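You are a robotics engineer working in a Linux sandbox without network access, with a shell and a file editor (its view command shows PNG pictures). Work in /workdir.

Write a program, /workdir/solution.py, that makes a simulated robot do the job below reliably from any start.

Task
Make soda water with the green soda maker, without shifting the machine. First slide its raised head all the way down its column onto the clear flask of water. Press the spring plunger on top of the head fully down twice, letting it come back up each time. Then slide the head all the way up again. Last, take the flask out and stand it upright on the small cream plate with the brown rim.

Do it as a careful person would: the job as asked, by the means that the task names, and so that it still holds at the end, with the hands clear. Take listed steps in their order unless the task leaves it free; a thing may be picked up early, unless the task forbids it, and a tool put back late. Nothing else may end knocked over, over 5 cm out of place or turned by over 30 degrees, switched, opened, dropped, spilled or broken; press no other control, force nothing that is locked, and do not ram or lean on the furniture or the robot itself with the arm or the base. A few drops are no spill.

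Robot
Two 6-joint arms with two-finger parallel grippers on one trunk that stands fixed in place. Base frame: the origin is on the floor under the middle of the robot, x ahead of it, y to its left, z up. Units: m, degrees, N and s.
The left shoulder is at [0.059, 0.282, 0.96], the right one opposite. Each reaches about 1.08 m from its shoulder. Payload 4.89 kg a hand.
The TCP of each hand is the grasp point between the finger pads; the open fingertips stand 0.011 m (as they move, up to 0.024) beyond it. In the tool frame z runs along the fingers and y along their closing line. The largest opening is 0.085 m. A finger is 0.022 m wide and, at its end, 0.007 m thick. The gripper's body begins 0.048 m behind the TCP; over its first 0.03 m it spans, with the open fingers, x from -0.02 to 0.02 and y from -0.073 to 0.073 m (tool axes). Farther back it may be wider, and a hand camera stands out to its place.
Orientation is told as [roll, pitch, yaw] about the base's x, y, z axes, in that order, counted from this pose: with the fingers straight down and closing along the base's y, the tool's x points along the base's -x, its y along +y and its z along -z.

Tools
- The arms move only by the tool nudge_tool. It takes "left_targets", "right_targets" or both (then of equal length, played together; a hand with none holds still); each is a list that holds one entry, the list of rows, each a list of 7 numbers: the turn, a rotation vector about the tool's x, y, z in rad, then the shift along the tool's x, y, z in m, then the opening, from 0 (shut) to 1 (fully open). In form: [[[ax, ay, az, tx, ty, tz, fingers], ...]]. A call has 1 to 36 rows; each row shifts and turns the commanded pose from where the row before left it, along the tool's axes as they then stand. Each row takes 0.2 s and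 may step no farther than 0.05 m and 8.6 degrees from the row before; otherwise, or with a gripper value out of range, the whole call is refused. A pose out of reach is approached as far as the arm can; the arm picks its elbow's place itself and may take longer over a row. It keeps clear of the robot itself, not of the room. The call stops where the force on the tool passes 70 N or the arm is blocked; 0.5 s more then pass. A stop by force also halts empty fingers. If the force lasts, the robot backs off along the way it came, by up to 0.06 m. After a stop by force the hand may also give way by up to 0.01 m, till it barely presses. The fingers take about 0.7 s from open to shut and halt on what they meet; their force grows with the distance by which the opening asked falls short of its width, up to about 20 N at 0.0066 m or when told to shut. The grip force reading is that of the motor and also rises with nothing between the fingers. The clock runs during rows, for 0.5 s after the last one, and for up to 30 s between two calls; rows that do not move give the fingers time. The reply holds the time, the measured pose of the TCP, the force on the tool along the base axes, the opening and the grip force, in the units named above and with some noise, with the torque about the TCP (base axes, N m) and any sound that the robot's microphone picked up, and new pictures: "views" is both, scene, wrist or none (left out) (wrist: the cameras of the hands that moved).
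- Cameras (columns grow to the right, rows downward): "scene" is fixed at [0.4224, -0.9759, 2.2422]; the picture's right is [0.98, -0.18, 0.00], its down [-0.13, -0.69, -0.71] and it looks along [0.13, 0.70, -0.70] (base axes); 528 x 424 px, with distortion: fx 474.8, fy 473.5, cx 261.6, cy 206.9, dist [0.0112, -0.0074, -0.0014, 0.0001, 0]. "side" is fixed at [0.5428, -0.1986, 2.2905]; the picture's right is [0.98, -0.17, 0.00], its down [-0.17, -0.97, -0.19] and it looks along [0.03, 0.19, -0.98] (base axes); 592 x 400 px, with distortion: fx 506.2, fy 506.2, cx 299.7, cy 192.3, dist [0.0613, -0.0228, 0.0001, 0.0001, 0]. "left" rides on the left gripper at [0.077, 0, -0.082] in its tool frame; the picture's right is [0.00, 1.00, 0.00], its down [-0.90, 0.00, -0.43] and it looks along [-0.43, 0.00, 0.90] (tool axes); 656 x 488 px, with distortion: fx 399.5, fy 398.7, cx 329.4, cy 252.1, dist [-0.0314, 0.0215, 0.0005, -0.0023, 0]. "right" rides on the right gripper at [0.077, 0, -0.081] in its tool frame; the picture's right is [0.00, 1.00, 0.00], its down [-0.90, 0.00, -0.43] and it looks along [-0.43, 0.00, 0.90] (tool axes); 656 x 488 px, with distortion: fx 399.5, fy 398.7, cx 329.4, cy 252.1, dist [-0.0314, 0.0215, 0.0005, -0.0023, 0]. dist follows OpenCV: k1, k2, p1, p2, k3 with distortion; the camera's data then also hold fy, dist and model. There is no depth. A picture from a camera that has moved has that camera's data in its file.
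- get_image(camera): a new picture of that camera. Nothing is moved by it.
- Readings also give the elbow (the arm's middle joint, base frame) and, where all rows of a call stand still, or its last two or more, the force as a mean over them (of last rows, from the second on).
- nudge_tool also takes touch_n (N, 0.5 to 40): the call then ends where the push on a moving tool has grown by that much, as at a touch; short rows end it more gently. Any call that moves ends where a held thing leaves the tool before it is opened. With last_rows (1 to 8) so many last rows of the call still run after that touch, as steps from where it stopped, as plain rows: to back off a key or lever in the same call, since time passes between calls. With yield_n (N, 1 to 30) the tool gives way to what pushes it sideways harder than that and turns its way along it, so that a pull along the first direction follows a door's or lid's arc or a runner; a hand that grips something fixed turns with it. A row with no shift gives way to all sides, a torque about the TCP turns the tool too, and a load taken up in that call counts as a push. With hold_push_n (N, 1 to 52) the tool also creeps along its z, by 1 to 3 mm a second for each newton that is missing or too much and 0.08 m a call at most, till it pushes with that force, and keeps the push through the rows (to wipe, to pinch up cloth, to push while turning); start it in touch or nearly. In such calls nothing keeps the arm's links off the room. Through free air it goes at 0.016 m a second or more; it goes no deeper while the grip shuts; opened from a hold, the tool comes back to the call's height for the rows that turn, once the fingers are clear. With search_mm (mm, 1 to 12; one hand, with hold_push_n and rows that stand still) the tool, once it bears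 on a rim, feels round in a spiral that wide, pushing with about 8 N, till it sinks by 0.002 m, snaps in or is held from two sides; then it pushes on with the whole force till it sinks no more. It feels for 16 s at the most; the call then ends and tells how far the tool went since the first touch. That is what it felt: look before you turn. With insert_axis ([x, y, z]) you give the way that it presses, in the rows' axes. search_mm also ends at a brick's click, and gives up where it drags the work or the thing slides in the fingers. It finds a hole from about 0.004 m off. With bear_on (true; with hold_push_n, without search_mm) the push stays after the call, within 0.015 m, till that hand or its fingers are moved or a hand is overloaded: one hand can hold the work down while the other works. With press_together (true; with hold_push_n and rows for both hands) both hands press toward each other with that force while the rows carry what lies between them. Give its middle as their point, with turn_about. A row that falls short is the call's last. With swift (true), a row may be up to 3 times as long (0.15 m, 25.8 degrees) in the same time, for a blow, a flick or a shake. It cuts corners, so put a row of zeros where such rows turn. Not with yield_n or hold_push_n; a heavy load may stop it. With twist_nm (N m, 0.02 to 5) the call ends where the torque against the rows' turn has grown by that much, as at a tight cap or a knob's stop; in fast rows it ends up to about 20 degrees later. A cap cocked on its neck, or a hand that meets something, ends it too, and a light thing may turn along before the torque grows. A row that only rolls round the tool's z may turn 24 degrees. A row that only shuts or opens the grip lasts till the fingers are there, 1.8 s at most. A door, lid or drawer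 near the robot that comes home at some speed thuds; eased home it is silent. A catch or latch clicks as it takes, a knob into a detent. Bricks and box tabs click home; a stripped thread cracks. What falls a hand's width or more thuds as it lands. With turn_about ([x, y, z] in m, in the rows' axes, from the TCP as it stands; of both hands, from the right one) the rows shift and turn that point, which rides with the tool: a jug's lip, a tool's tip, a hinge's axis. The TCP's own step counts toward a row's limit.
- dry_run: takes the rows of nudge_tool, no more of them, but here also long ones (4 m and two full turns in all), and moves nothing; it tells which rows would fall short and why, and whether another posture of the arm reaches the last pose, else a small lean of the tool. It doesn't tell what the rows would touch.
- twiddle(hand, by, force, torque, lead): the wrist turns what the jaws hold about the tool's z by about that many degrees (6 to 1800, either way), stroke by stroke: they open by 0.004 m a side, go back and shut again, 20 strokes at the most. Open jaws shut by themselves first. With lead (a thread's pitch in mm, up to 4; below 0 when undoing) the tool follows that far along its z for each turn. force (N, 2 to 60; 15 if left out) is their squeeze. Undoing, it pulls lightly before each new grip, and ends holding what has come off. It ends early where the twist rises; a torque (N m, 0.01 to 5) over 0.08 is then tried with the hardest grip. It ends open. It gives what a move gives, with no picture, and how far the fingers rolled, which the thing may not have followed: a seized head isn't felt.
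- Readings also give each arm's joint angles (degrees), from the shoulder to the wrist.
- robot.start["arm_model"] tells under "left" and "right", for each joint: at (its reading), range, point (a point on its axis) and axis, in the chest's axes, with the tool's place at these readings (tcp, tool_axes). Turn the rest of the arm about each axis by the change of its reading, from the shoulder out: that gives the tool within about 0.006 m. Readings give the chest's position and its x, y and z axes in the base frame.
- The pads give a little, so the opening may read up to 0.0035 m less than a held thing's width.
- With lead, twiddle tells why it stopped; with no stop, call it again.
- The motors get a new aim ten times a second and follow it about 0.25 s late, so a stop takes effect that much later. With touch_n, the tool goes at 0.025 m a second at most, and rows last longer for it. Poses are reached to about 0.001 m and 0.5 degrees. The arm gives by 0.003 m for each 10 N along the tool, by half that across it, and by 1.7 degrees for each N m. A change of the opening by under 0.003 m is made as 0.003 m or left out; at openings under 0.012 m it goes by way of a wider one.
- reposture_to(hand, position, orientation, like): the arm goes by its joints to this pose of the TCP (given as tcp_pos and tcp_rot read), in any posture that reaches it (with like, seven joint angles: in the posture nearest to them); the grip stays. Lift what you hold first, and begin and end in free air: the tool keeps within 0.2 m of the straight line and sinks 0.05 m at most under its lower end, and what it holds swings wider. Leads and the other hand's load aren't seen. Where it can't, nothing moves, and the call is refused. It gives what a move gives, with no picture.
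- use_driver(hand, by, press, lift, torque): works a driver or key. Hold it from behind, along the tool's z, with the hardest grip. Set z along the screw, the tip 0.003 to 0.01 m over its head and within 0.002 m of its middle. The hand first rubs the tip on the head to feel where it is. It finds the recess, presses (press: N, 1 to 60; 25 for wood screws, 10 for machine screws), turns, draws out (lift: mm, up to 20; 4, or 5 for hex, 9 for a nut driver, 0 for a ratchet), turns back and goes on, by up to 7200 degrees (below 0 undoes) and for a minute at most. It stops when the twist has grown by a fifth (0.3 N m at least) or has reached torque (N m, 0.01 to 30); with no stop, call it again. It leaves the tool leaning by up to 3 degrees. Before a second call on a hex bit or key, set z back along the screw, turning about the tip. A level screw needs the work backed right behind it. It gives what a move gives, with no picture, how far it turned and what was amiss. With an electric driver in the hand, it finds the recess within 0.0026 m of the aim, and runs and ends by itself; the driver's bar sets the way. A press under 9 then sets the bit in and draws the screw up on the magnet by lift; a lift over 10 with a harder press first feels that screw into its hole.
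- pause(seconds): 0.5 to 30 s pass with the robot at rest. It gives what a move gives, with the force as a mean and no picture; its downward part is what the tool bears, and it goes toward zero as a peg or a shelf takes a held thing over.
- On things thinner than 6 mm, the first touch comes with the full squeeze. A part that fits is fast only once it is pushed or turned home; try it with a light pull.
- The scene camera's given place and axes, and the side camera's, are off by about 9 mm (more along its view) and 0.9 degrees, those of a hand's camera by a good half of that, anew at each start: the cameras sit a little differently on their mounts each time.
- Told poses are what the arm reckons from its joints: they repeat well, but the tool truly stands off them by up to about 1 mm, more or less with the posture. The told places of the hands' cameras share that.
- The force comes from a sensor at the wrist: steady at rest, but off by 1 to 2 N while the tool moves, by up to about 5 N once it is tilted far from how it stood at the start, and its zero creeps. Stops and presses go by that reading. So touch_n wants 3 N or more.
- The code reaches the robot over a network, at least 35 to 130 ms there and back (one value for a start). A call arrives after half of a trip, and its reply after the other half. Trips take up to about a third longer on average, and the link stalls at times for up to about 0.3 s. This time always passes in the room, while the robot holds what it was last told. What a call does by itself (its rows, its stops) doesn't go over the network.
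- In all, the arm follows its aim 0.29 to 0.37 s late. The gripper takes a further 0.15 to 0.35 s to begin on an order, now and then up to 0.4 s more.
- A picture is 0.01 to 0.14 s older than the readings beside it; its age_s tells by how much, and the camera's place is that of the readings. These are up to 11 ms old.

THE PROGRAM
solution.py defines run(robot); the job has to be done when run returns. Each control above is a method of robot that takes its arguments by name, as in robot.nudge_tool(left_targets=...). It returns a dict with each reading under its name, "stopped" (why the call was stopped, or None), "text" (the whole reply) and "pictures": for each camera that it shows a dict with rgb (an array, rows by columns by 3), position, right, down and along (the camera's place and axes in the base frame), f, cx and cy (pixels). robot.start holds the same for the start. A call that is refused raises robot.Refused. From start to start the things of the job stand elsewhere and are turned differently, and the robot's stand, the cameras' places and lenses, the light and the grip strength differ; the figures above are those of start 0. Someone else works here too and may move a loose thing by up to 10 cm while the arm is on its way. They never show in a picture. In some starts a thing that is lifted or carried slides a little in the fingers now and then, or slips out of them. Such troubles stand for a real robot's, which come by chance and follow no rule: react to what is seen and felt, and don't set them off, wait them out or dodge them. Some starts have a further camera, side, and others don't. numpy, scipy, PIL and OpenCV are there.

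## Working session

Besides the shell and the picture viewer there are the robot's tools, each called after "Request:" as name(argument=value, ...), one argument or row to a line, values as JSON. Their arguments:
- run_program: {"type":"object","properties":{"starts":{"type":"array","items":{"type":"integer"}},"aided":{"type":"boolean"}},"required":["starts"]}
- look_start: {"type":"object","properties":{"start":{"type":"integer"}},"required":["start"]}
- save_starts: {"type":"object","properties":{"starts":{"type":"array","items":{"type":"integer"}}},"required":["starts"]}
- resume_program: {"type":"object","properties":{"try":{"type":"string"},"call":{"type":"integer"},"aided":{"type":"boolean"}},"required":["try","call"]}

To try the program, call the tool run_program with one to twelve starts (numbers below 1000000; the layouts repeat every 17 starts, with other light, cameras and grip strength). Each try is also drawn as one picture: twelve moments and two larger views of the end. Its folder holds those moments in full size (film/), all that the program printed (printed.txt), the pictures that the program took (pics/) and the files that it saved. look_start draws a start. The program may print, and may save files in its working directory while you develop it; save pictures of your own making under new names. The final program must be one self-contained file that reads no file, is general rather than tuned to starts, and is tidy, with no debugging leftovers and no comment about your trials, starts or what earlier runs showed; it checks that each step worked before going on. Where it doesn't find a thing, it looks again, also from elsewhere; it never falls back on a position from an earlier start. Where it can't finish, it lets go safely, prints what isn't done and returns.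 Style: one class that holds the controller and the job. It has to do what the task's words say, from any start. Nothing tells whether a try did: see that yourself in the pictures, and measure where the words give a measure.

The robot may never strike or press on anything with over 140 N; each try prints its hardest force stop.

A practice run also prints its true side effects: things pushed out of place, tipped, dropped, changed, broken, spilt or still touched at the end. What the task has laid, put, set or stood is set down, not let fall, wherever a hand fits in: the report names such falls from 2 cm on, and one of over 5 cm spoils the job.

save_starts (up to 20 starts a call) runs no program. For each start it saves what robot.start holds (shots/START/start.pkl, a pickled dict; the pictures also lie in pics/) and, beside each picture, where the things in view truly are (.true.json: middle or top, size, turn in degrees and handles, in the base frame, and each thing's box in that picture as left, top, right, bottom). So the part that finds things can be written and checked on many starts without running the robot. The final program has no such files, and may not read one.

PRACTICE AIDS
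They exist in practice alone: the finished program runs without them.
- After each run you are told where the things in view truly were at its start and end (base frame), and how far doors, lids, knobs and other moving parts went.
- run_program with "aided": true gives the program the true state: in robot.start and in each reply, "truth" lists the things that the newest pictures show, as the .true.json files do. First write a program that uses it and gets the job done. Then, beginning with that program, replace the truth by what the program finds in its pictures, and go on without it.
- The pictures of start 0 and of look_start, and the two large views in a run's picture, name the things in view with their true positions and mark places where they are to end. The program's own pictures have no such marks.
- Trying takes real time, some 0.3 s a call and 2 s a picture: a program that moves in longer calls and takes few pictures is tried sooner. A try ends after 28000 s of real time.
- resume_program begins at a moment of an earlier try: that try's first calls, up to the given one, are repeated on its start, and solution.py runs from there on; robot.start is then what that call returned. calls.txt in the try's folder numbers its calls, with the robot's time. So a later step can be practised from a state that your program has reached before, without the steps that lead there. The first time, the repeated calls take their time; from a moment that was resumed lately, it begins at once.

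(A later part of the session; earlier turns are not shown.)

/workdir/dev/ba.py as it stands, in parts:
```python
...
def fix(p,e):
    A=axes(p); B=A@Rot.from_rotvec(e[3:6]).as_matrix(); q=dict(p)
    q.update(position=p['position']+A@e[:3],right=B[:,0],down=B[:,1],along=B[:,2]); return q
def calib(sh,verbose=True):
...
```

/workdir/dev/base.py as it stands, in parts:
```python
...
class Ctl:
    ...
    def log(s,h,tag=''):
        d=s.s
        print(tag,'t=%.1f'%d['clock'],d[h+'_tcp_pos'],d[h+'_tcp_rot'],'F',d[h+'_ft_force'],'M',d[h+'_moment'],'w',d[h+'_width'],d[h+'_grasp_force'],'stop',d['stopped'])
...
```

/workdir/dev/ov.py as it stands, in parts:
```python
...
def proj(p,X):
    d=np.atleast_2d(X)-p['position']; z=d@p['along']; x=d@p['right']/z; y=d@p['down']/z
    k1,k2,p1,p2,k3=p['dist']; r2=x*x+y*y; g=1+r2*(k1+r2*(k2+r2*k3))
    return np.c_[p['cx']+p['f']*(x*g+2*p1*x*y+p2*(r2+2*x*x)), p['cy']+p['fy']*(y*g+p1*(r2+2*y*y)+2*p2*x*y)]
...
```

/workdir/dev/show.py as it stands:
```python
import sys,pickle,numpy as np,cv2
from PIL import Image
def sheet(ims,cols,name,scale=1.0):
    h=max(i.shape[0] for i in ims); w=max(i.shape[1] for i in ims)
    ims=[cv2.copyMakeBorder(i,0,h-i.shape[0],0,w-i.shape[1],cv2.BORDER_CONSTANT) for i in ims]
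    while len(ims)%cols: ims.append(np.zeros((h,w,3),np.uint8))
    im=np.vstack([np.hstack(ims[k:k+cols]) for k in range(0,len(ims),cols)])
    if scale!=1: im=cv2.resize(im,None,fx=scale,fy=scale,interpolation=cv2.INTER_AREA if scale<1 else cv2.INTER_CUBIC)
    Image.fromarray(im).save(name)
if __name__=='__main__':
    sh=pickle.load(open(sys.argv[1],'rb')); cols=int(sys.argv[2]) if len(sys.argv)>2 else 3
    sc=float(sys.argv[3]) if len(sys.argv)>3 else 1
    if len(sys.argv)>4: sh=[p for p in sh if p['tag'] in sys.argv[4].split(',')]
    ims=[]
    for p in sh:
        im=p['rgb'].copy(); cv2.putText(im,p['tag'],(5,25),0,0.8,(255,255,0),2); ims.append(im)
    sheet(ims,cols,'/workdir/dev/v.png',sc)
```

Request:
run_program(
  starts=[2,3,4,5,6,7],
  aided=true,
)

```text
start 2: the program ran to its end; ended at 132 s after 83 calls; force stops 0; side effects: none; picture: runs/005_start2/film.png
truly, at the start (base frame, m): soda maker head middle [0.712, 0.01, 1.336], slid to 0.1584 (shut 0.0, open 0.16); soda maker plunger middle [0.693, 0.01, 1.39], slid to -0.0 (shut 0.0, open 0.012); soda flask middle [0.668, 0.01, 1.023], turned 0.0 degrees; side plate middle [0.727, -0.258, 0.922], turned 37.0 degrees; espresso beaker middle [0.67, 0.22, 0.953], turned 0.0 degrees; mug middle [0.684, 0.412, 0.958], turned 40.0 degrees; water jug middle [0.68, -0.5, 0.982], turned 90.0 degrees; kettle switch middle [0.813, 0.263, 0.948], turned to 0.0 degrees (shut 0.0, open 14.0); kettle lid middle [0.911, 0.315, 1.125], turned to -0.0 degrees (shut 0.0, open 82.0); soda maker middle [0.723, 0.01, 1.125], turned -90.0 degrees; descaler drawer middle [0.875, -0.313, 1.46], slid to 0.0 (shut 0.0, open 0.16); coffee filter drawer middle [0.875, 0.213, 1.46], slid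 to 0.0 (shut 0.0, open 0.16)
truly, at the end (base frame, m): soda maker head middle [0.711, 0.01, 1.337], slid to 0.1599 (shut 0.0, open 0.16); soda maker plunger middle [0.692, 0.01, 1.391], slid to -0.0 (shut 0.0, open 0.012); soda flask middle [0.73, -0.256, 1.01], turned 1.0 degrees; side plate middle [0.727, -0.258, 0.922], turned 37.0 degrees; water jug middle [0.68, -0.5, 0.982], turned 90.0 degrees; tea strainer drawer middle [0.756, -0.245, 0.764], slid to 0.0 (shut 0.0, open 0.369); soda maker middle [0.722, 0.01, 1.125], turned -90.0 degrees; espresso beaker middle [0.67, 0.22, 0.953], turned 0.0 degrees; frother button middle [0.843, -0.052, 0.937], slid to -0.0 (shut 0.0, open 0.003); mug middle [0.684, 0.412, 0.958], turned 40.0 degrees; funnel middle [0.96, -0.34, 0.972], turned 0.0 degrees; frother jug middle [0.91, -0.04, 1.015], turned -90.0 degrees; milk frother middle [0.91, -0.04, 0.935], turned -90.0 degrees; kettle switch middle [0.813, 0.263, 0.948], turned to 0.0 degrees (shut 0.0, open 14.0); kettle lid middle [0.911, 0.315, 1.125], turned to -0.0 degrees (shut 0.0, open 82.0); milk jug middle [0.7, -0.67, 0.97], turned 0.0 degrees
truly, parts that move: soda maker head slides from 0 (shut) to 160 (open) mm: 158.4 at the start, -0 to 160 on the way, 159.9 at the end; soda maker plunger slides from 0 (shut) to 12 (open) mm: -0 at the start, -0 to 12 on the way, -0 at the end; kettle switch turns from 0 (shut) to 14 (open) degrees: 0 at the start, 0 to 0 on the way, 0 at the end; kettle lid turns from 0 (shut) to 82 (open) degrees: -0 at the start, -0 to -0 on the way, -0 at the end; descaler drawer slides from 0 (shut) to 160 (open) mm: 0 at the start, 0 to 0 on the way, 0 at the end; coffee filter drawer slides from 0 (shut) to 160 (open) mm: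 0 at the start, 0 to 0 on the way, 0 at the end; paper straw drawer slides from 0 (shut) to 160 (open) mm: 0 at the start, 0 to 0 on the way, 0 at the end; frother button slides from 0 (shut) to 3 (open) mm: -0 at the start, -0 to -0 on the way, -0 at the end

start 3: the program ran to its end; ended at 144 s after 87 calls; force stops 0; side effects: none; picture: runs/005_start3/film.png
truly, at the start (base frame, m): soda maker head middle [0.712, 0.01, 1.336], slid to 0.1584 (shut 0.0, open 0.16); soda maker plunger middle [0.693, 0.01, 1.39], slid to -0.0 (shut 0.0, open 0.012); soda flask middle [0.668, 0.01, 1.023], turned 0.0 degrees; side plate middle [0.641, -0.194, 0.922], turned 70.0 degrees; espresso beaker middle [0.67, 0.22, 0.953], turned 0.0 degrees; mug middle [0.684, 0.412, 0.958], turned 40.0 degrees; water jug middle [0.68, -0.5, 0.982], turned 90.0 degrees; kettle switch middle [0.813, 0.263, 0.948], turned to 0.0 degrees (shut 0.0, open 14.0); kettle lid middle [0.911, 0.315, 1.125], turned to -0.0 degrees (shut 0.0, open 82.0); soda maker middle [0.723, 0.01, 1.125], turned -90.0 degrees; descaler drawer middle [0.875, -0.313, 1.46], slid to 0.0 (shut 0.0, open 0.16); coffee filter drawer middle [0.875, 0.213, 1.46], slid to 0.0 (shut 0.0, open 0.16)
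truly, at the end (base frame, m): soda maker head middle [0.712, 0.01, 1.337], slid to 0.1599 (shut 0.0, open 0.16); soda maker plunger middle [0.693, 0.01, 1.391], slid to -0.0 (shut 0.0, open 0.012); soda flask middle [0.641, -0.194, 1.01], turned 0.0 degrees; side plate middle [0.641, -0.194, 0.922], turned 70.0 degrees; espresso beaker middle [0.67, 0.22, 0.953], turned 0.0 degrees; soda maker middle [0.723, 0.01, 1.125], turned -90.0 degrees; mug middle [0.684, 0.412, 0.958], turned 40.0 degrees; water jug middle [0.68, -0.5, 0.982], turned 90.0 degrees; tea strainer drawer middle [0.756, -0.245, 0.764], slid to 0.0 (shut 0.0, open 0.369); frother button middle [0.843, -0.052, 0.937], slid to -0.0 (shut 0.0, open 0.003); kettle switch middle [0.813, 0.263, 0.948], turned to 0.0 degrees (shut 0.0, open 14.0); kettle lid middle [0.911, 0.315, 1.125], turned to -0.0 degrees (shut 0.0, open 82.0); coffee filter drawer middle [0.875, 0.213, 1.46], slid to 0.0 (shut 0.0, open 0.16); frother jug middle [0.91, -0.04, 1.015], turned -90.0 degrees; milk frother middle [0.91, -0.04, 0.935], turned -90.0 degrees
truly, parts that move: soda maker head slides from 0 (shut) to 160 (open) mm: 158.4 at the start, -0 to 160 on the way, 159.9 at the end; soda maker plunger slides from 0 (shut) to 12 (open) mm: -0 at the start, -0 to 12 on the way, -0 at the end; kettle switch turns from 0 (shut) to 14 (open) degrees: 0 at the start, 0 to 0 on the way, 0 at the end; kettle lid turns from 0 (shut) to 82 (open) degrees: -0 at the start, -0 to -0 on the way, -0 at the end; descaler drawer slides from 0 (shut) to 160 (open) mm: 0 at the start, 0 to 0 on the way, 0 at the end; coffee filter drawer slides from 0 (shut) to 160 (open) mm: 0 at the start, 0 to 0 on the way, 0 at the end; paper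 straw drawer slides from 0 (shut) to 160 (open) mm: 0 at the start, 0 to 0 on the way, 0 at the end; frother button slides from 0 (shut) to 3 (open) mm: -0 at the start, -0 to -0 on the way, -0 at the end

start 4: the program ran to its end; ended at 138 s after 89 calls; force stops 0; side effects: none; picture: runs/005_start4/film.png
truly, at the start (base frame, m): soda maker head middle [0.712, -0.04, 1.336], slid to 0.1584 (shut 0.0, open 0.16); soda maker plunger middle [0.693, -0.04, 1.39], slid to -0.0 (shut 0.0, open 0.012); soda flask middle [0.668, -0.04, 1.023], turned 0.0 degrees; side plate middle [0.68, -0.268, 0.922], turned 150.0 degrees; mug middle [0.684, 0.362, 0.958], turned 40.0 degrees; espresso beaker middle [0.67, 0.17, 0.953], turned 0.0 degrees; soda maker middle [0.723, -0.04, 1.125], turned -90.0 degrees; water jug middle [0.68, -0.55, 0.982], turned 90.0 degrees; kettle lid middle [0.911, 0.265, 1.125], turned to -0.0 degrees (shut 0.0, open 82.0); kettle switch middle [0.813, 0.213, 0.948], turned to 0.0 degrees (shut 0.0, open 14.0); descaler drawer middle [0.875, -0.363, 1.46], slid to 0.0 (shut 0.0, open 0.16); coffee filter drawer middle [0.875, 0.163, 1.46], slid to 0.0 (shut 0.0, open 0.16)
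truly, at the end (base frame, m): soda maker head middle [0.712, -0.04, 1.337], slid to 0.1599 (shut 0.0, open 0.16); soda maker plunger middle [0.692, -0.04, 1.391], slid to -0.0 (shut 0.0, open 0.012); soda flask middle [0.682, -0.269, 1.01], turned 0.0 degrees; side plate middle [0.68, -0.268, 0.922], turned 150.0 degrees; soda maker middle [0.722, -0.04, 1.125], turned -90.0 degrees; water jug middle [0.68, -0.55, 0.982], turned 90.0 degrees; mug middle [0.684, 0.362, 0.958], turned 40.0 degrees; espresso beaker middle [0.67, 0.17, 0.953], turned 0.0 degrees; tea strainer drawer middle [0.756, -0.295, 0.764], slid to 0.0 (shut 0.0, open 0.369); frother button middle [0.843, -0.102, 0.937], slid to -0.0 (shut 0.0, open 0.003); kettle lid middle [0.911, 0.265, 1.125], turned to -0.0 degrees (shut 0.0, open 82.0); frother jug middle [0.91, -0.09, 1.015], turned -90.0 degrees; kettle switch middle [0.813, 0.213, 0.948], turned to 0.0 degrees (shut 0.0, open 14.0); milk frother middle [0.91, -0.09, 0.935], turned -90.0 degrees; funnel middle [0.96, -0.39, 0.972], turned 0.0 degrees; coffee filter drawer middle [0.875, 0.163, 1.46], slid to 0.0 (shut 0.0, open 0.16)
truly, parts that move: soda maker head slides from 0 (shut) to 160 (open) mm: 158.4 at the start, -0 to 160 on the way, 159.9 at the end; soda maker plunger slides from 0 (shut) to 12 (open) mm: -0 at the start, -0 to 12 on the way, -0 at the end; kettle lid turns from 0 (shut) to 82 (open) degrees: -0 at the start, -0 to -0 on the way, -0 at the end; kettle switch turns from 0 (shut) to 14 (open) degrees: 0 at the start, 0 to 0 on the way, 0 at the end; descaler drawer slides from 0 (shut) to 160 (open) mm: 0 at the start, 0 to 0 on the way, 0 at the end; coffee filter drawer slides from 0 (shut) to 160 (open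) mm: 0 at the start, 0 to 0 on the way, 0 at the end; paper straw drawer slides from 0 (shut) to 160 (open) mm: 0 at the start, 0 to 0 on the way, 0 at the end; frother button slides from 0 (shut) to 3 (open) mm: -0 at the start, -0 to -0 on the way, -0 at the end

start 5: the program ran to its end; ended at 144 s after 87 calls; force stops 0; side effects: none; picture: runs/005_start5/film.png
truly, at the start (base frame, m): soda maker head middle [0.762, 0.01, 1.336], slid to 0.1584 (shut 0.0, open 0.16); soda maker plunger middle [0.743, 0.01, 1.39], slid to -0.0 (shut 0.0, open 0.012); soda flask middle [0.718, 0.01, 1.023], turned 0.0 degrees; side plate middle [0.743, -0.234, 0.922], turned 164.0 degrees; espresso beaker middle [0.72, 0.22, 0.953], turned 0.0 degrees; mug middle [0.734, 0.412, 0.958], turned 40.0 degrees; water jug middle [0.73, -0.5, 0.982], turned 90.0 degrees
truly, at the end (base frame, m): soda maker head middle [0.761, 0.01, 1.337], slid to 0.1599 (shut 0.0, open 0.16); soda maker plunger middle [0.742, 0.01, 1.391], slid to -0.0 (shut 0.0, open 0.012); soda flask middle [0.743, -0.234, 1.01], turned 1.0 degrees; side plate middle [0.743, -0.234, 0.922], turned 164.0 degrees; water jug middle [0.73, -0.5, 0.982], turned 90.0 degrees; soda maker middle [0.772, 0.01, 1.125], turned -90.0 degrees; tea strainer drawer middle [0.806, -0.245, 0.764], slid to 0.0 (shut 0.0, open 0.369); espresso beaker middle [0.72, 0.22, 0.953], turned 0.0 degrees; frother button middle [0.893, -0.052, 0.937], slid to -0.0 (shut 0.0, open 0.003); mug middle [0.734, 0.412, 0.958], turned 40.0 degrees; frother jug middle [0.96, -0.04, 1.015], turned -90.0 degrees; milk frother middle [0.96, -0.04, 0.935], turned -90.0 degrees; funnel middle [1.01, -0.34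, 0.972], turned 0.0 degrees
truly, parts that move: soda maker head slides from 0 (shut) to 160 (open) mm: 158.4 at the start, -0 to 160 on the way, 159.9 at the end; soda maker plunger slides from 0 (shut) to 12 (open) mm: -0 at the start, -0 to 12 on the way, -0 at the end; paper straw drawer slides from 0 (shut) to 160 (open) mm: 0 at the start, 0 to 0 on the way, 0 at the end; coffee filter drawer slides from 0 (shut) to 160 (open) mm: 0 at the start, 0 to 0 on the way, 0 at the end; descaler drawer slides from 0 (shut) to 160 (open) mm: 0 at the start, 0 to 0 on the way, 0 at the end; frother button slides from 0 (shut) to 3 (open) mm: -0 at the start, -0 to -0 on the way, -0 at the end; kettle switch turns from 0 (shut) to 14 (open) degrees: 0 at the start, 0 to 0 on the way, 0 at the end; kettle lid turns from 0 (shut) to 82 (open) degrees: -0 at the start, -0 to -0 on the way, -0 at the end

start 6: the program ran to its end; ended at 145 s after 88 calls; force stops 0; side effects: none; picture: runs/005_start6/film.png
truly, at the start (base frame, m): soda maker head middle [0.762, 0.01, 1.336], slid to 0.1584 (shut 0.0, open 0.16); soda maker plunger middle [0.743, 0.01, 1.39], slid to -0.0 (shut 0.0, open 0.012); soda flask middle [0.718, 0.01, 1.023], turned 0.0 degrees; side plate middle [0.729, -0.192, 0.922], turned 180.0 degrees; espresso beaker middle [0.72, 0.22, 0.953], turned 0.0 degrees; mug middle [0.734, 0.412, 0.958], turned 40.0 degrees; water jug middle [0.73, -0.5, 0.982], turned 90.0 degrees
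truly, at the end (base frame, m): soda maker head middle [0.762, 0.01, 1.337], slid to 0.1599 (shut 0.0, open 0.16); soda maker plunger middle [0.743, 0.01, 1.391], slid to -0.0 (shut 0.0, open 0.012); soda flask middle [0.729, -0.192, 1.01], turned 0.0 degrees; side plate middle [0.729, -0.192, 0.922], turned 180.0 degrees; soda maker middle [0.773, 0.01, 1.125], turned -90.0 degrees; tea strainer drawer middle [0.806, -0.245, 0.764], slid to 0.0 (shut 0.0, open 0.369); frother button middle [0.893, -0.052, 0.937], slid to -0.0 (shut 0.0, open 0.003); water jug middle [0.73, -0.5, 0.982], turned 90.0 degrees; espresso beaker middle [0.72, 0.22, 0.953], turned 0.0 degrees; mug middle [0.734, 0.412, 0.958], turned 40.0 degrees; frother jug middle [0.96, -0.04, 1.015], turned -90.0 degrees; milk frother middle [0.96, -0.04, 0.935], turned -90.0 degrees; funnel middle [1.01, -0.34, 0.972], turned 0.0 degrees
truly, parts that move: soda maker head slides from 0 (shut) to 160 (open) mm: 158.4 at the start, -0 to 160 on the way, 159.9 at the end; soda maker plunger slides from 0 (shut) to 12 (open) mm: -0 at the start, -0 to 12 on the way, -0 at the end; paper straw drawer slides from 0 (shut) to 160 (open) mm: 0 at the start, 0 to 0 on the way, 0 at the end; coffee filter drawer slides from 0 (shut) to 160 (open) mm: 0 at the start, 0 to 0 on the way, 0 at the end; descaler drawer slides from 0 (shut) to 160 (open) mm: 0 at the start, 0 to 0 on the way, 0 at the end; frother button slides from 0 (shut) to 3 (open) mm: -0 at the start, -0 to -0 on the way, -0 at the end; kettle switch turns from 0 (shut) to 14 (open) degrees: 0 at the start, 0 to 0 on the way, 0 at the end; kettle lid turns from 0 (shut) to 82 (open) degrees: -0 at the start, -0 to -0 on the way, -0 at the end

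start 7: the program ran to its end; ended at 142 s after 88 calls; force stops 0; side effects: none; picture: runs/005_start7/film.png
truly, at the start (base frame, m): soda maker head middle [0.762, -0.04, 1.336], slid to 0.1584 (shut 0.0, open 0.16); soda maker plunger middle [0.743, -0.04, 1.39], slid to -0.0 (shut 0.0, open 0.012); soda flask middle [0.718, -0.04, 1.023], turned 0.0 degrees; side plate middle [0.726, -0.26, 0.922], turned -89.0 degrees; mug middle [0.734, 0.362, 0.958], turned 40.0 degrees; espresso beaker middle [0.72, 0.17, 0.953], turned 0.0 degrees; water jug middle [0.73, -0.55, 0.982], turned 90.0 degrees; soda maker middle [0.773, -0.04, 1.125], turned -90.0 degrees
truly, at the end (base frame, m): soda maker head middle [0.762, -0.04, 1.337], slid to 0.1599 (shut 0.0, open 0.16); soda maker plunger middle [0.743, -0.04, 1.391], slid to -0.0 (shut 0.0, open 0.012); soda flask middle [0.727, -0.26, 1.01], turned 0.0 degrees; side plate middle [0.726, -0.26, 0.922], turned -89.0 degrees; soda maker middle [0.773, -0.04, 1.125], turned -90.0 degrees; water jug middle [0.73, -0.55, 0.982], turned 90.0 degrees; tea strainer drawer middle [0.806, -0.295, 0.764], slid to 0.0 (shut 0.0, open 0.369); mug middle [0.734, 0.362, 0.958], turned 40.0 degrees; frother button middle [0.893, -0.102, 0.937], slid to -0.0 (shut 0.0, open 0.003); espresso beaker middle [0.72, 0.17, 0.953], turned 0.0 degrees; frother jug middle [0.96, -0.09, 1.015], turned -90.0 degrees; milk frother middle [0.96, -0.09, 0.935], turned -90.0 degrees; funnel middle [1.01, -0.39, 0.972], turned 0.0 degrees
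truly, parts that move: soda maker head slides from 0 (shut) to 160 (open) mm: 158.4 at the start, -0 to 160 on the way, 159.9 at the end; soda maker plunger slides from 0 (shut) to 12 (open) mm: -0 at the start, -0 to 12 on the way, -0 at the end; paper straw drawer slides from 0 (shut) to 160 (open) mm: 0 at the start, 0 to 0 on the way, 0 at the end; coffee filter drawer slides from 0 (shut) to 160 (open) mm: 0 at the start, 0 to 0 on the way, 0 at the end; descaler drawer slides from 0 (shut) to 160 (open) mm: 0 at the start, 0 to 0 on the way, 0 at the end; frother button slides from 0 (shut) to 3 (open) mm: -0 at the start, -0 to -0 on the way, -0 at the end; kettle switch turns from 0 (shut) to 14 (open) degrees: 0 at the start, 0 to 0 on the way, 0 at the end; kettle lid turns from 0 (shut) to 82 (open) degrees: -0 at the start, -0 to -0 on the way, -0 at the end
```

```bash
cd /workdir; python3 - <<'E'
import re
for i in range(2,8):
    L=open(f'runs/005_start{i}/log.txt').read().split('\n')
    out=[]
    last=None
    for l in L:
        m=re.search(r't=\S+ \[(.*?)\] F \[(.*?)\].* w (\S+) (\S+)',l)
        if m: last=([float(x) for x in m[1].split(',')],[float(x) for x in m[2].split(',')],m[3],m[4])
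        m=re.search(r"truth (f|g|h|i\d|j) .*flask', \[(.*?)\], (\S+)\)",l)
        if m: out.append('%s:%s'%(m[1],[round((float(a)-b)*1000) for a,b in zip(m[2].split(',')[:3],last[0])]))
    print(i,[l for l in L if l.startswith('slide')],'grip',last[2:],' '.join(out).replace(' ',''))
    k=[j for j,l in enumerate(L) if l.startswith('f0')][0]; k2=[j for j,l in enumerate(L) if 'truth top' in l][0]
    print('   ',L[k],[ (re.search(r', (1\.\d+)\] F \[.*?, .*?, (.*?)\]',l).groups()) for l in L[k+1:k2]])
    print('   ',[l for l in L if l.startswith('press')][0][-150:], [re.search(r'w \S+ \S+',l)[0] for l in L if ' grip ' in l])
E
```

```text
2 ['slide down 1.5'] grip ('0.0852', '0.1') f:[6,0,-18]g:[5,0,-18]h:[5,0,-18]i0:[5,1,-18]i1:[5,1,-18]i2:[5,1,-17]j:[5,1,-18]
    f0 -4.2 [('1.1691', '-11.9'), ('1.3202', '-12.0'), ('1.3211', '-12.5'), ('1.3219', '-12.0'), ('1.3226', '-12.1'), ('1.3244', '-12.9'), ('1.3248', '-14.5')]
    ), (1257.9, 3.5), (1255.5, 5.3), (1252.8, 6.9), (1250.7, 8.5), (1248.4, 9.6, 'click'), (1246.3, 10.4), (1245.5, 14.1), (1245.3, 20.5), (1245.0, 27.1)] ['w 0.0735 39.4']
3 ['slide down 2.2'] grip ('0.0851', '0.1') f:[4,0,-17]g:[4,0,-17]h:[4,-1,-17]i0:[4,0,-17]i1:[3,0,-17]i2:[4,0,-17]j:[4,-1,-17]
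    f0 1.3 [('1.1669', '-8.3'), ('1.3182', '-7.9'), ('1.319', '-7.2'), ('1.3204', '-6.8'), ('1.3212', '-7.8'), ('1.3219', '-8.0'), ('1.3235', '-7.5'), ('1.3242', '-7.6'), ('1.3244', '-12.1')]
    2), (1257.5, 0.7), (1256.1, 4.7), (1253.3, 5.9), (1251.4, 6.8), (1249.5, 7.9, 'click'), (1246.7, 9.7), (1245.1, 12.5), (1244.8, 19.5), (1244.6, 26.1)] ['w 0.0737 35.5']
4 ['slide down 2.3000000000000007'] grip ('0.0851', '0.1') f:[4,0,-16]g:[5,0,-17]h:[4,0,-17]i0:[5,1,-16]i1:[4,0,-16]i2:[4,0,-16]j:[4,0,-17]
    f0 -6.5 [('1.1664', '-15.1'), ('1.3186', '-15.1'), ('1.3195', '-15.1'), ('1.32', '-15.3'), ('1.3206', '-14.9'), ('1.3217', '-15.4'), ('1.323', '-15.5'), ('1.3234', '-14.6'), ('1.3239', '-18.5')]
    , (1255.1, 4.9), (1252.9, 5.9), (1250.9, 7.2), (1248.3, 8.6, 'click'), (1246.0, 10.4), (1244.6, 12.9), (1244.3, 21.1), (1244.2, 24.8), (1243.9, 31.8)] ['w 0.0736 19.8']
5 ['slide down 2.9'] grip ('0.0853', '0.0') f:[4,0,-17]g:[5,0,-18]h:[4,0,-17]i0:[4,0,-17]i1:[4,1,-20]i2:[4,0,-20]j:[4,0,-20]
    f0 -1.3 [('1.1668', '-10.4'), ('1.3178', '-10.9'), ('1.3184', '-10.7'), ('1.3199', '-10.2'), ('1.3212', '-10.2'), ('1.3213', '-10.2'), ('1.3227', '-9.9'), ('1.3237', '-10.8'), ('1.3237', '-13.6')]
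    ), (1257.4, 2.5), (1255.6, 4.9), (1253.0, 6.4), (1250.6, 7.7), (1248.1, 9.4, 'click'), (1246.1, 10.5), (1244.6, 13.7), (1244.4, 20.4), (1244.2, 25.7)] ['w 0.0735 23.8']
6 ['slide down 2.3'] grip ('0.0851', '0.0') f:[4,-1,-18]g:[4,-1,-18]h:[3,-1,-18]i0:[3,-1,-18]i1:[3,-1,-18]i2:[3,-1,-18]j:[3,-1,-18]
    f0 -1.8 [('1.1657', '-10.6'), ('1.3172', '-11.3'), ('1.3187', '-10.9'), ('1.3195', '-10.8'), ('1.3211', '-10.0'), ('1.3216', '-10.5'), ('1.323', '-10.8'), ('1.3235', '-11.2'), ('1.3239', '-15.1')]
    ), (1256.2, 3.7), (1254.2, 4.9), (1251.9, 5.9), (1249.5, 7.1), (1246.9, 9.2, 'click'), (1244.8, 10.6), (1244.4, 16.4), (1244.3, 20.2), (1244.1, 26.7)] ['w 0.0736 28.0']
7 ['slide down 2.3'] grip ('0.0853', '0.0') f:[4,0,-18]g:[4,1,-17]h:[5,1,-18]i0:[5,1,-17]i1:[4,0,-18]i2:[5,0,-18]j:[5,1,-18]
    f0 -1.3 [('1.1662', '-9.6'), ('1.3178', '-9.6'), ('1.3182', '-10.1'), ('1.3197', '-10.0'), ('1.3205', '-9.9'), ('1.3219', '-10.0'), ('1.3224', '-10.3'), ('1.3233', '-12.6')]
    ), (1256.2, 3.8), (1253.6, 5.2), (1252.0, 6.0), (1248.9, 7.5, 'click'), (1246.8, 8.7), (1244.4, 10.1), (1243.8, 15.8), (1243.6, 19.7), (1243.4, 26.5)] ['w 0.0736 23.4']
```

```bash
cd /workdir/dev; cat > dims.py <<'E'
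import pickle,numpy as np,cv2,json,glob,os
from scipy.optimize import least_squares
from scipy.ndimage import map_coordinates, gaussian_filter
from ba import calib,fix
from ov import proj
from show import sheet
np.set_printoptions(precision=4,suppress=True,linewidth=200)
def truth(i):
    th={}
    for f in glob.glob(f'/workdir/shots/{i}/pics/*.true.json'):
        for t in json.load(open(f))['things']: th[t['name']]=np.array(t['centre'])
    return th
def load():
    if os.path.exists('cal.pkl'): return pickle.load(open('cal.pkl','rb'))
    D={}
    for i,r in [(0,'002_start0'),(1,'004_start1')]+[(k,f'005_start{k}') for k in range(2,8)]:
        sh=[p for p in pickle.load(open(f'../runs/{r}/shots.pkl','rb')) if p['cam']=='right']
        s=pickle.load(open(f'../shots/{i}/start.pkl','rb'))['pictures']['right']; s['tag']='s'
        sh=[s]+[p for p in sh if i==0 or p['tag'] in('a','b','pl0','top','c','d','k')]
        e=calib([p for p in sh if p['tag']!='top']); D[i]={p['tag']:fix(p,e) for p in sh}
    pickle.dump(D,open('cal.pkl','wb')); return D
SPH=np.array([[np.cos(a)*np.cos(b),np.sin(a)*np.cos(b),np.sin(b)] for a in np.radians(np.arange(7.5,360,15)) for b in np.radians(np.arange(-82.5,90,15))])
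def rbox(u0,u1,v,z0,z1,r):
    return np.array([(u0+u1)/2,0,(z0+z1)/2])+np.sign(SPH)*(np.array([(u1-u0)/2,v,(z1-z0)/2])-r)+r*SPH
A=np.linspace(0,2*np.pi,72,endpoint=False)
def cyl(u,r,z0,z1): return np.vstack([np.c_[u+r*np.cos(A),r*np.sin(A),0*A+z] for z in (z0,z1)])
def outline(p,V,step=4):
    uv=proj(p,V); h=cv2.convexHull(uv.astype(np.float32),returnPoints=False).ravel(); h2=np.roll(h,-1)
    L=np.linalg.norm(uv[h2]-uv[h],axis=1); c=np.r_[0,np.cumsum(L)]; s=np.arange(0,c[-1],step); k=np.searchsorted(c,s,'right')-1
    t=(s-c[k])/L[k]; d=(uv[h2]-uv[h])[k]/L[k,None]
    return h[k],h2[k],t[:,None],np.c_[d[:,1],-d[:,0]]
def fit(model,x,obs,feat,thr,reaches=(6,4,3,2)):
    for reach in reaches:
        M=[]
        for p,O,F,extra in obs:
            for n,V in enumerate(model(x,extra)):
                i,j,t,N=outline(p,V+O); uv=proj(p,V[i]*(1-t)+V[j]*t+O); o=np.arange(-reach-1,reach+1.01,0.25)
                q=uv[:,None]+o[None,:,None]*N[:,None]; f=map_coordinates(F[n%len(F)],[q[...,1],q[...,0]],order=1,cval=np.nan)
                g=f[:,:-8]-f[:,8:]; ok=np.isfinite(g).all(1); g=np.nan_to_num(g); b=g.argmax(1); ok&=(g.max(1)>thr)&(b>0)&(b<g.shape[1]-1)
                M.append((p,O,extra,n,i[ok],j[ok],t[ok],N[ok],(uv+o[4:-4][b][:,None]*N)[ok]))
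        def res(x):
            cache={}; out=[]
            for p,O,e,n,i,j,t,N,q in M:
                if e not in cache: cache[e]=model(x,e)
                V=cache[e][n]; out.append(((proj(p,V[i]*(1-t)+V[j]*t+O)-q)*N).sum(1))
            return np.concatenate(out)
        r=least_squares(res,x,loss='cauchy',f_scale=0.7,x_scale=0.001,max_nfev=15); x=r.x
    print(x,'n',len(r.fun),'med',np.median(abs(r.fun))); return x
if __name__=='__main__':
    D=load()
    def green(p): 
        a=p['rgb'].astype(float); return gaussian_filter(a[...,1]-a[...,0],0.7)
    obs=[]
    for i,S in D.items():
        O=truth(i)['soda flask'].copy(); O[2]=.91
        for t,p in S.items():
            if t in (('a','b','c','f','g','h','s') if i==0 else ('a','b','c','pl0','s')): obs.append((p,O,[green(p)],0.0 if t=='pl0' else .1584 if (i==0 or t in'abs') else .16))
    def m(x,l): return [rbox(x[0],x[1],x[2],x[3]+l,x[4]+l,x[5]),cyl(x[6],x[7],.018,x[8]),rbox(x[9],x[10],x[11],x[14],x[12],x[13])]
    fit(m,np.array([-.042,.14,.043,.244,.297,.012,.11,.049,.24,-.065,.175,.065,.018,.004,0.0]),obs,green,8)
    def fl(p):
        a=gaussian_filter(p['rgb'].astype(float),(0.7,0.7,0)); return a[...,2]-0.6*a[...,1]-0.4*a[...,0]
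    obs=[(S[t],np.r_[truth(i)['soda flask'][:2],.91],[fl(S[t])],0) for i,S in D.items() for t in ('b','c','d')]
    fit(lambda x,l:[cyl(0,x[0],x[1],x[2])],np.array([.036,.018,.208]),obs,fl,5)
    def br(p):
        a=gaussian_filter(p['rgb'].astype(float),(0.6,0.6,0)); return [a[...,1],-a[...,1],a[...,1]]
    obs=[(S[t],np.r_[truth(i)['side plate'][:2],.91],br(S[t]),0) for i,S in D.items() for t in ('s','pl0','k','h','c') if t in S]
    fit(lambda x,l:[cyl(0,x[0],x[1],x[1]),cyl(0,x[2],x[3],x[3]),cyl(0,x[4],x[5],x[5])],np.array([.095,.023,.091,.023,.085,.021]),obs,br,30,(2,2,2))
E
time python3 dims.py
```

```text
bash:  1579 Killed                     python3 dims.py

real	0m19.778s
user	0m27.063s
sys	0m3.789s
```

```bash
cd /workdir/dev; python3 - <<'E'
s=open('dims.py').read()
s=s.replace("                i,j,t,N=outline","                if abs(proj(p,V+O)-300).max()>700 or ((V+O-p['position'])@p['along']).min()<0.03: continue\n                i,j,t,N=outline")
open('dims.py','w').write(s)
E
rm -f cal.pkl; time python3 dims.py
```

```text
hand-eye mm [ -2.4259  -1.4783 -11.6711] deg [-0.0765 -0.2804 -0.1892] n 2629 4032 rms 0.3003477519147206 sd [0.0679 0.0891 0.0905 0.1625 0.1624 0.1465]
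hand-eye mm [-0.2024  1.8996 -0.641 ] deg [ 0.5524  0.0565 -0.7053] n 2126 2746 rms 0.27651735808712286 sd [0.1433 0.1407 0.1575 0.2204 0.291  0.2329]
hand-eye mm [-0.6898 -1.233   8.7085] deg [-0.2102 -0.2209 -0.5136] n 2765 3442 rms 0.28448910743462424 sd [0.1113 0.1153 0.1682 0.1883 0.2428 0.2053]
hand-eye mm [-4.9588  5.9056 -6.781 ] deg [ 0.0134  0.3752 -0.5997] n 2022 2804 rms 0.3130646210414409 sd [0.1851 0.1625 0.2722 0.2538 0.3462 0.2783]
hand-eye mm [ 1.1417 -0.6324  3.0578] deg [-0.2113  0.2486  0.3621] n 1933 2778 rms 0.38486879048232214 sd [0.1707 0.1486 0.2027 0.2395 0.3476 0.2916]
hand-eye mm [ 1.3077  0.5717 -4.4636] deg [ 0.1101 -0.0959  0.8334] n 2227 2901 rms 0.2985151774222592 sd [0.1212 0.1396 0.1829 0.2191 0.2545 0.219 ]
hand-eye mm [4.5593 0.4191 0.3729] deg [-0.322  -0.0054 -0.2348] n 1467 2257 rms 0.4315197995458804 sd [0.115  0.2022 0.2758 0.3269 0.311  0.3353]
hand-eye mm [-0.3158 -1.6168 -2.1808] deg [ 0.0987 -0.3501 -0.126 ] n 1132 2033 rms 0.4333403029014224 sd [0.2069 0.2138 0.3004 0.3282 0.427  0.3489]
[-0.0399  0.1371  0.0447  0.2448  0.2973  0.014   0.1084  0.0495  0.2419 -0.0661  0.1737  0.0645  0.0174  0.0067  0.0042] n 5255 med 0.5289744849739889
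[0.0362 0.0275 0.2071] n 539 med 0.8822710277129385
[0.0951 0.0189 0.0915 0.0187 0.0869 0.0182] n 8449 med 0.62733694181669
real	0m19.081s
user	0m32.393s
sys	0m1.144s
```

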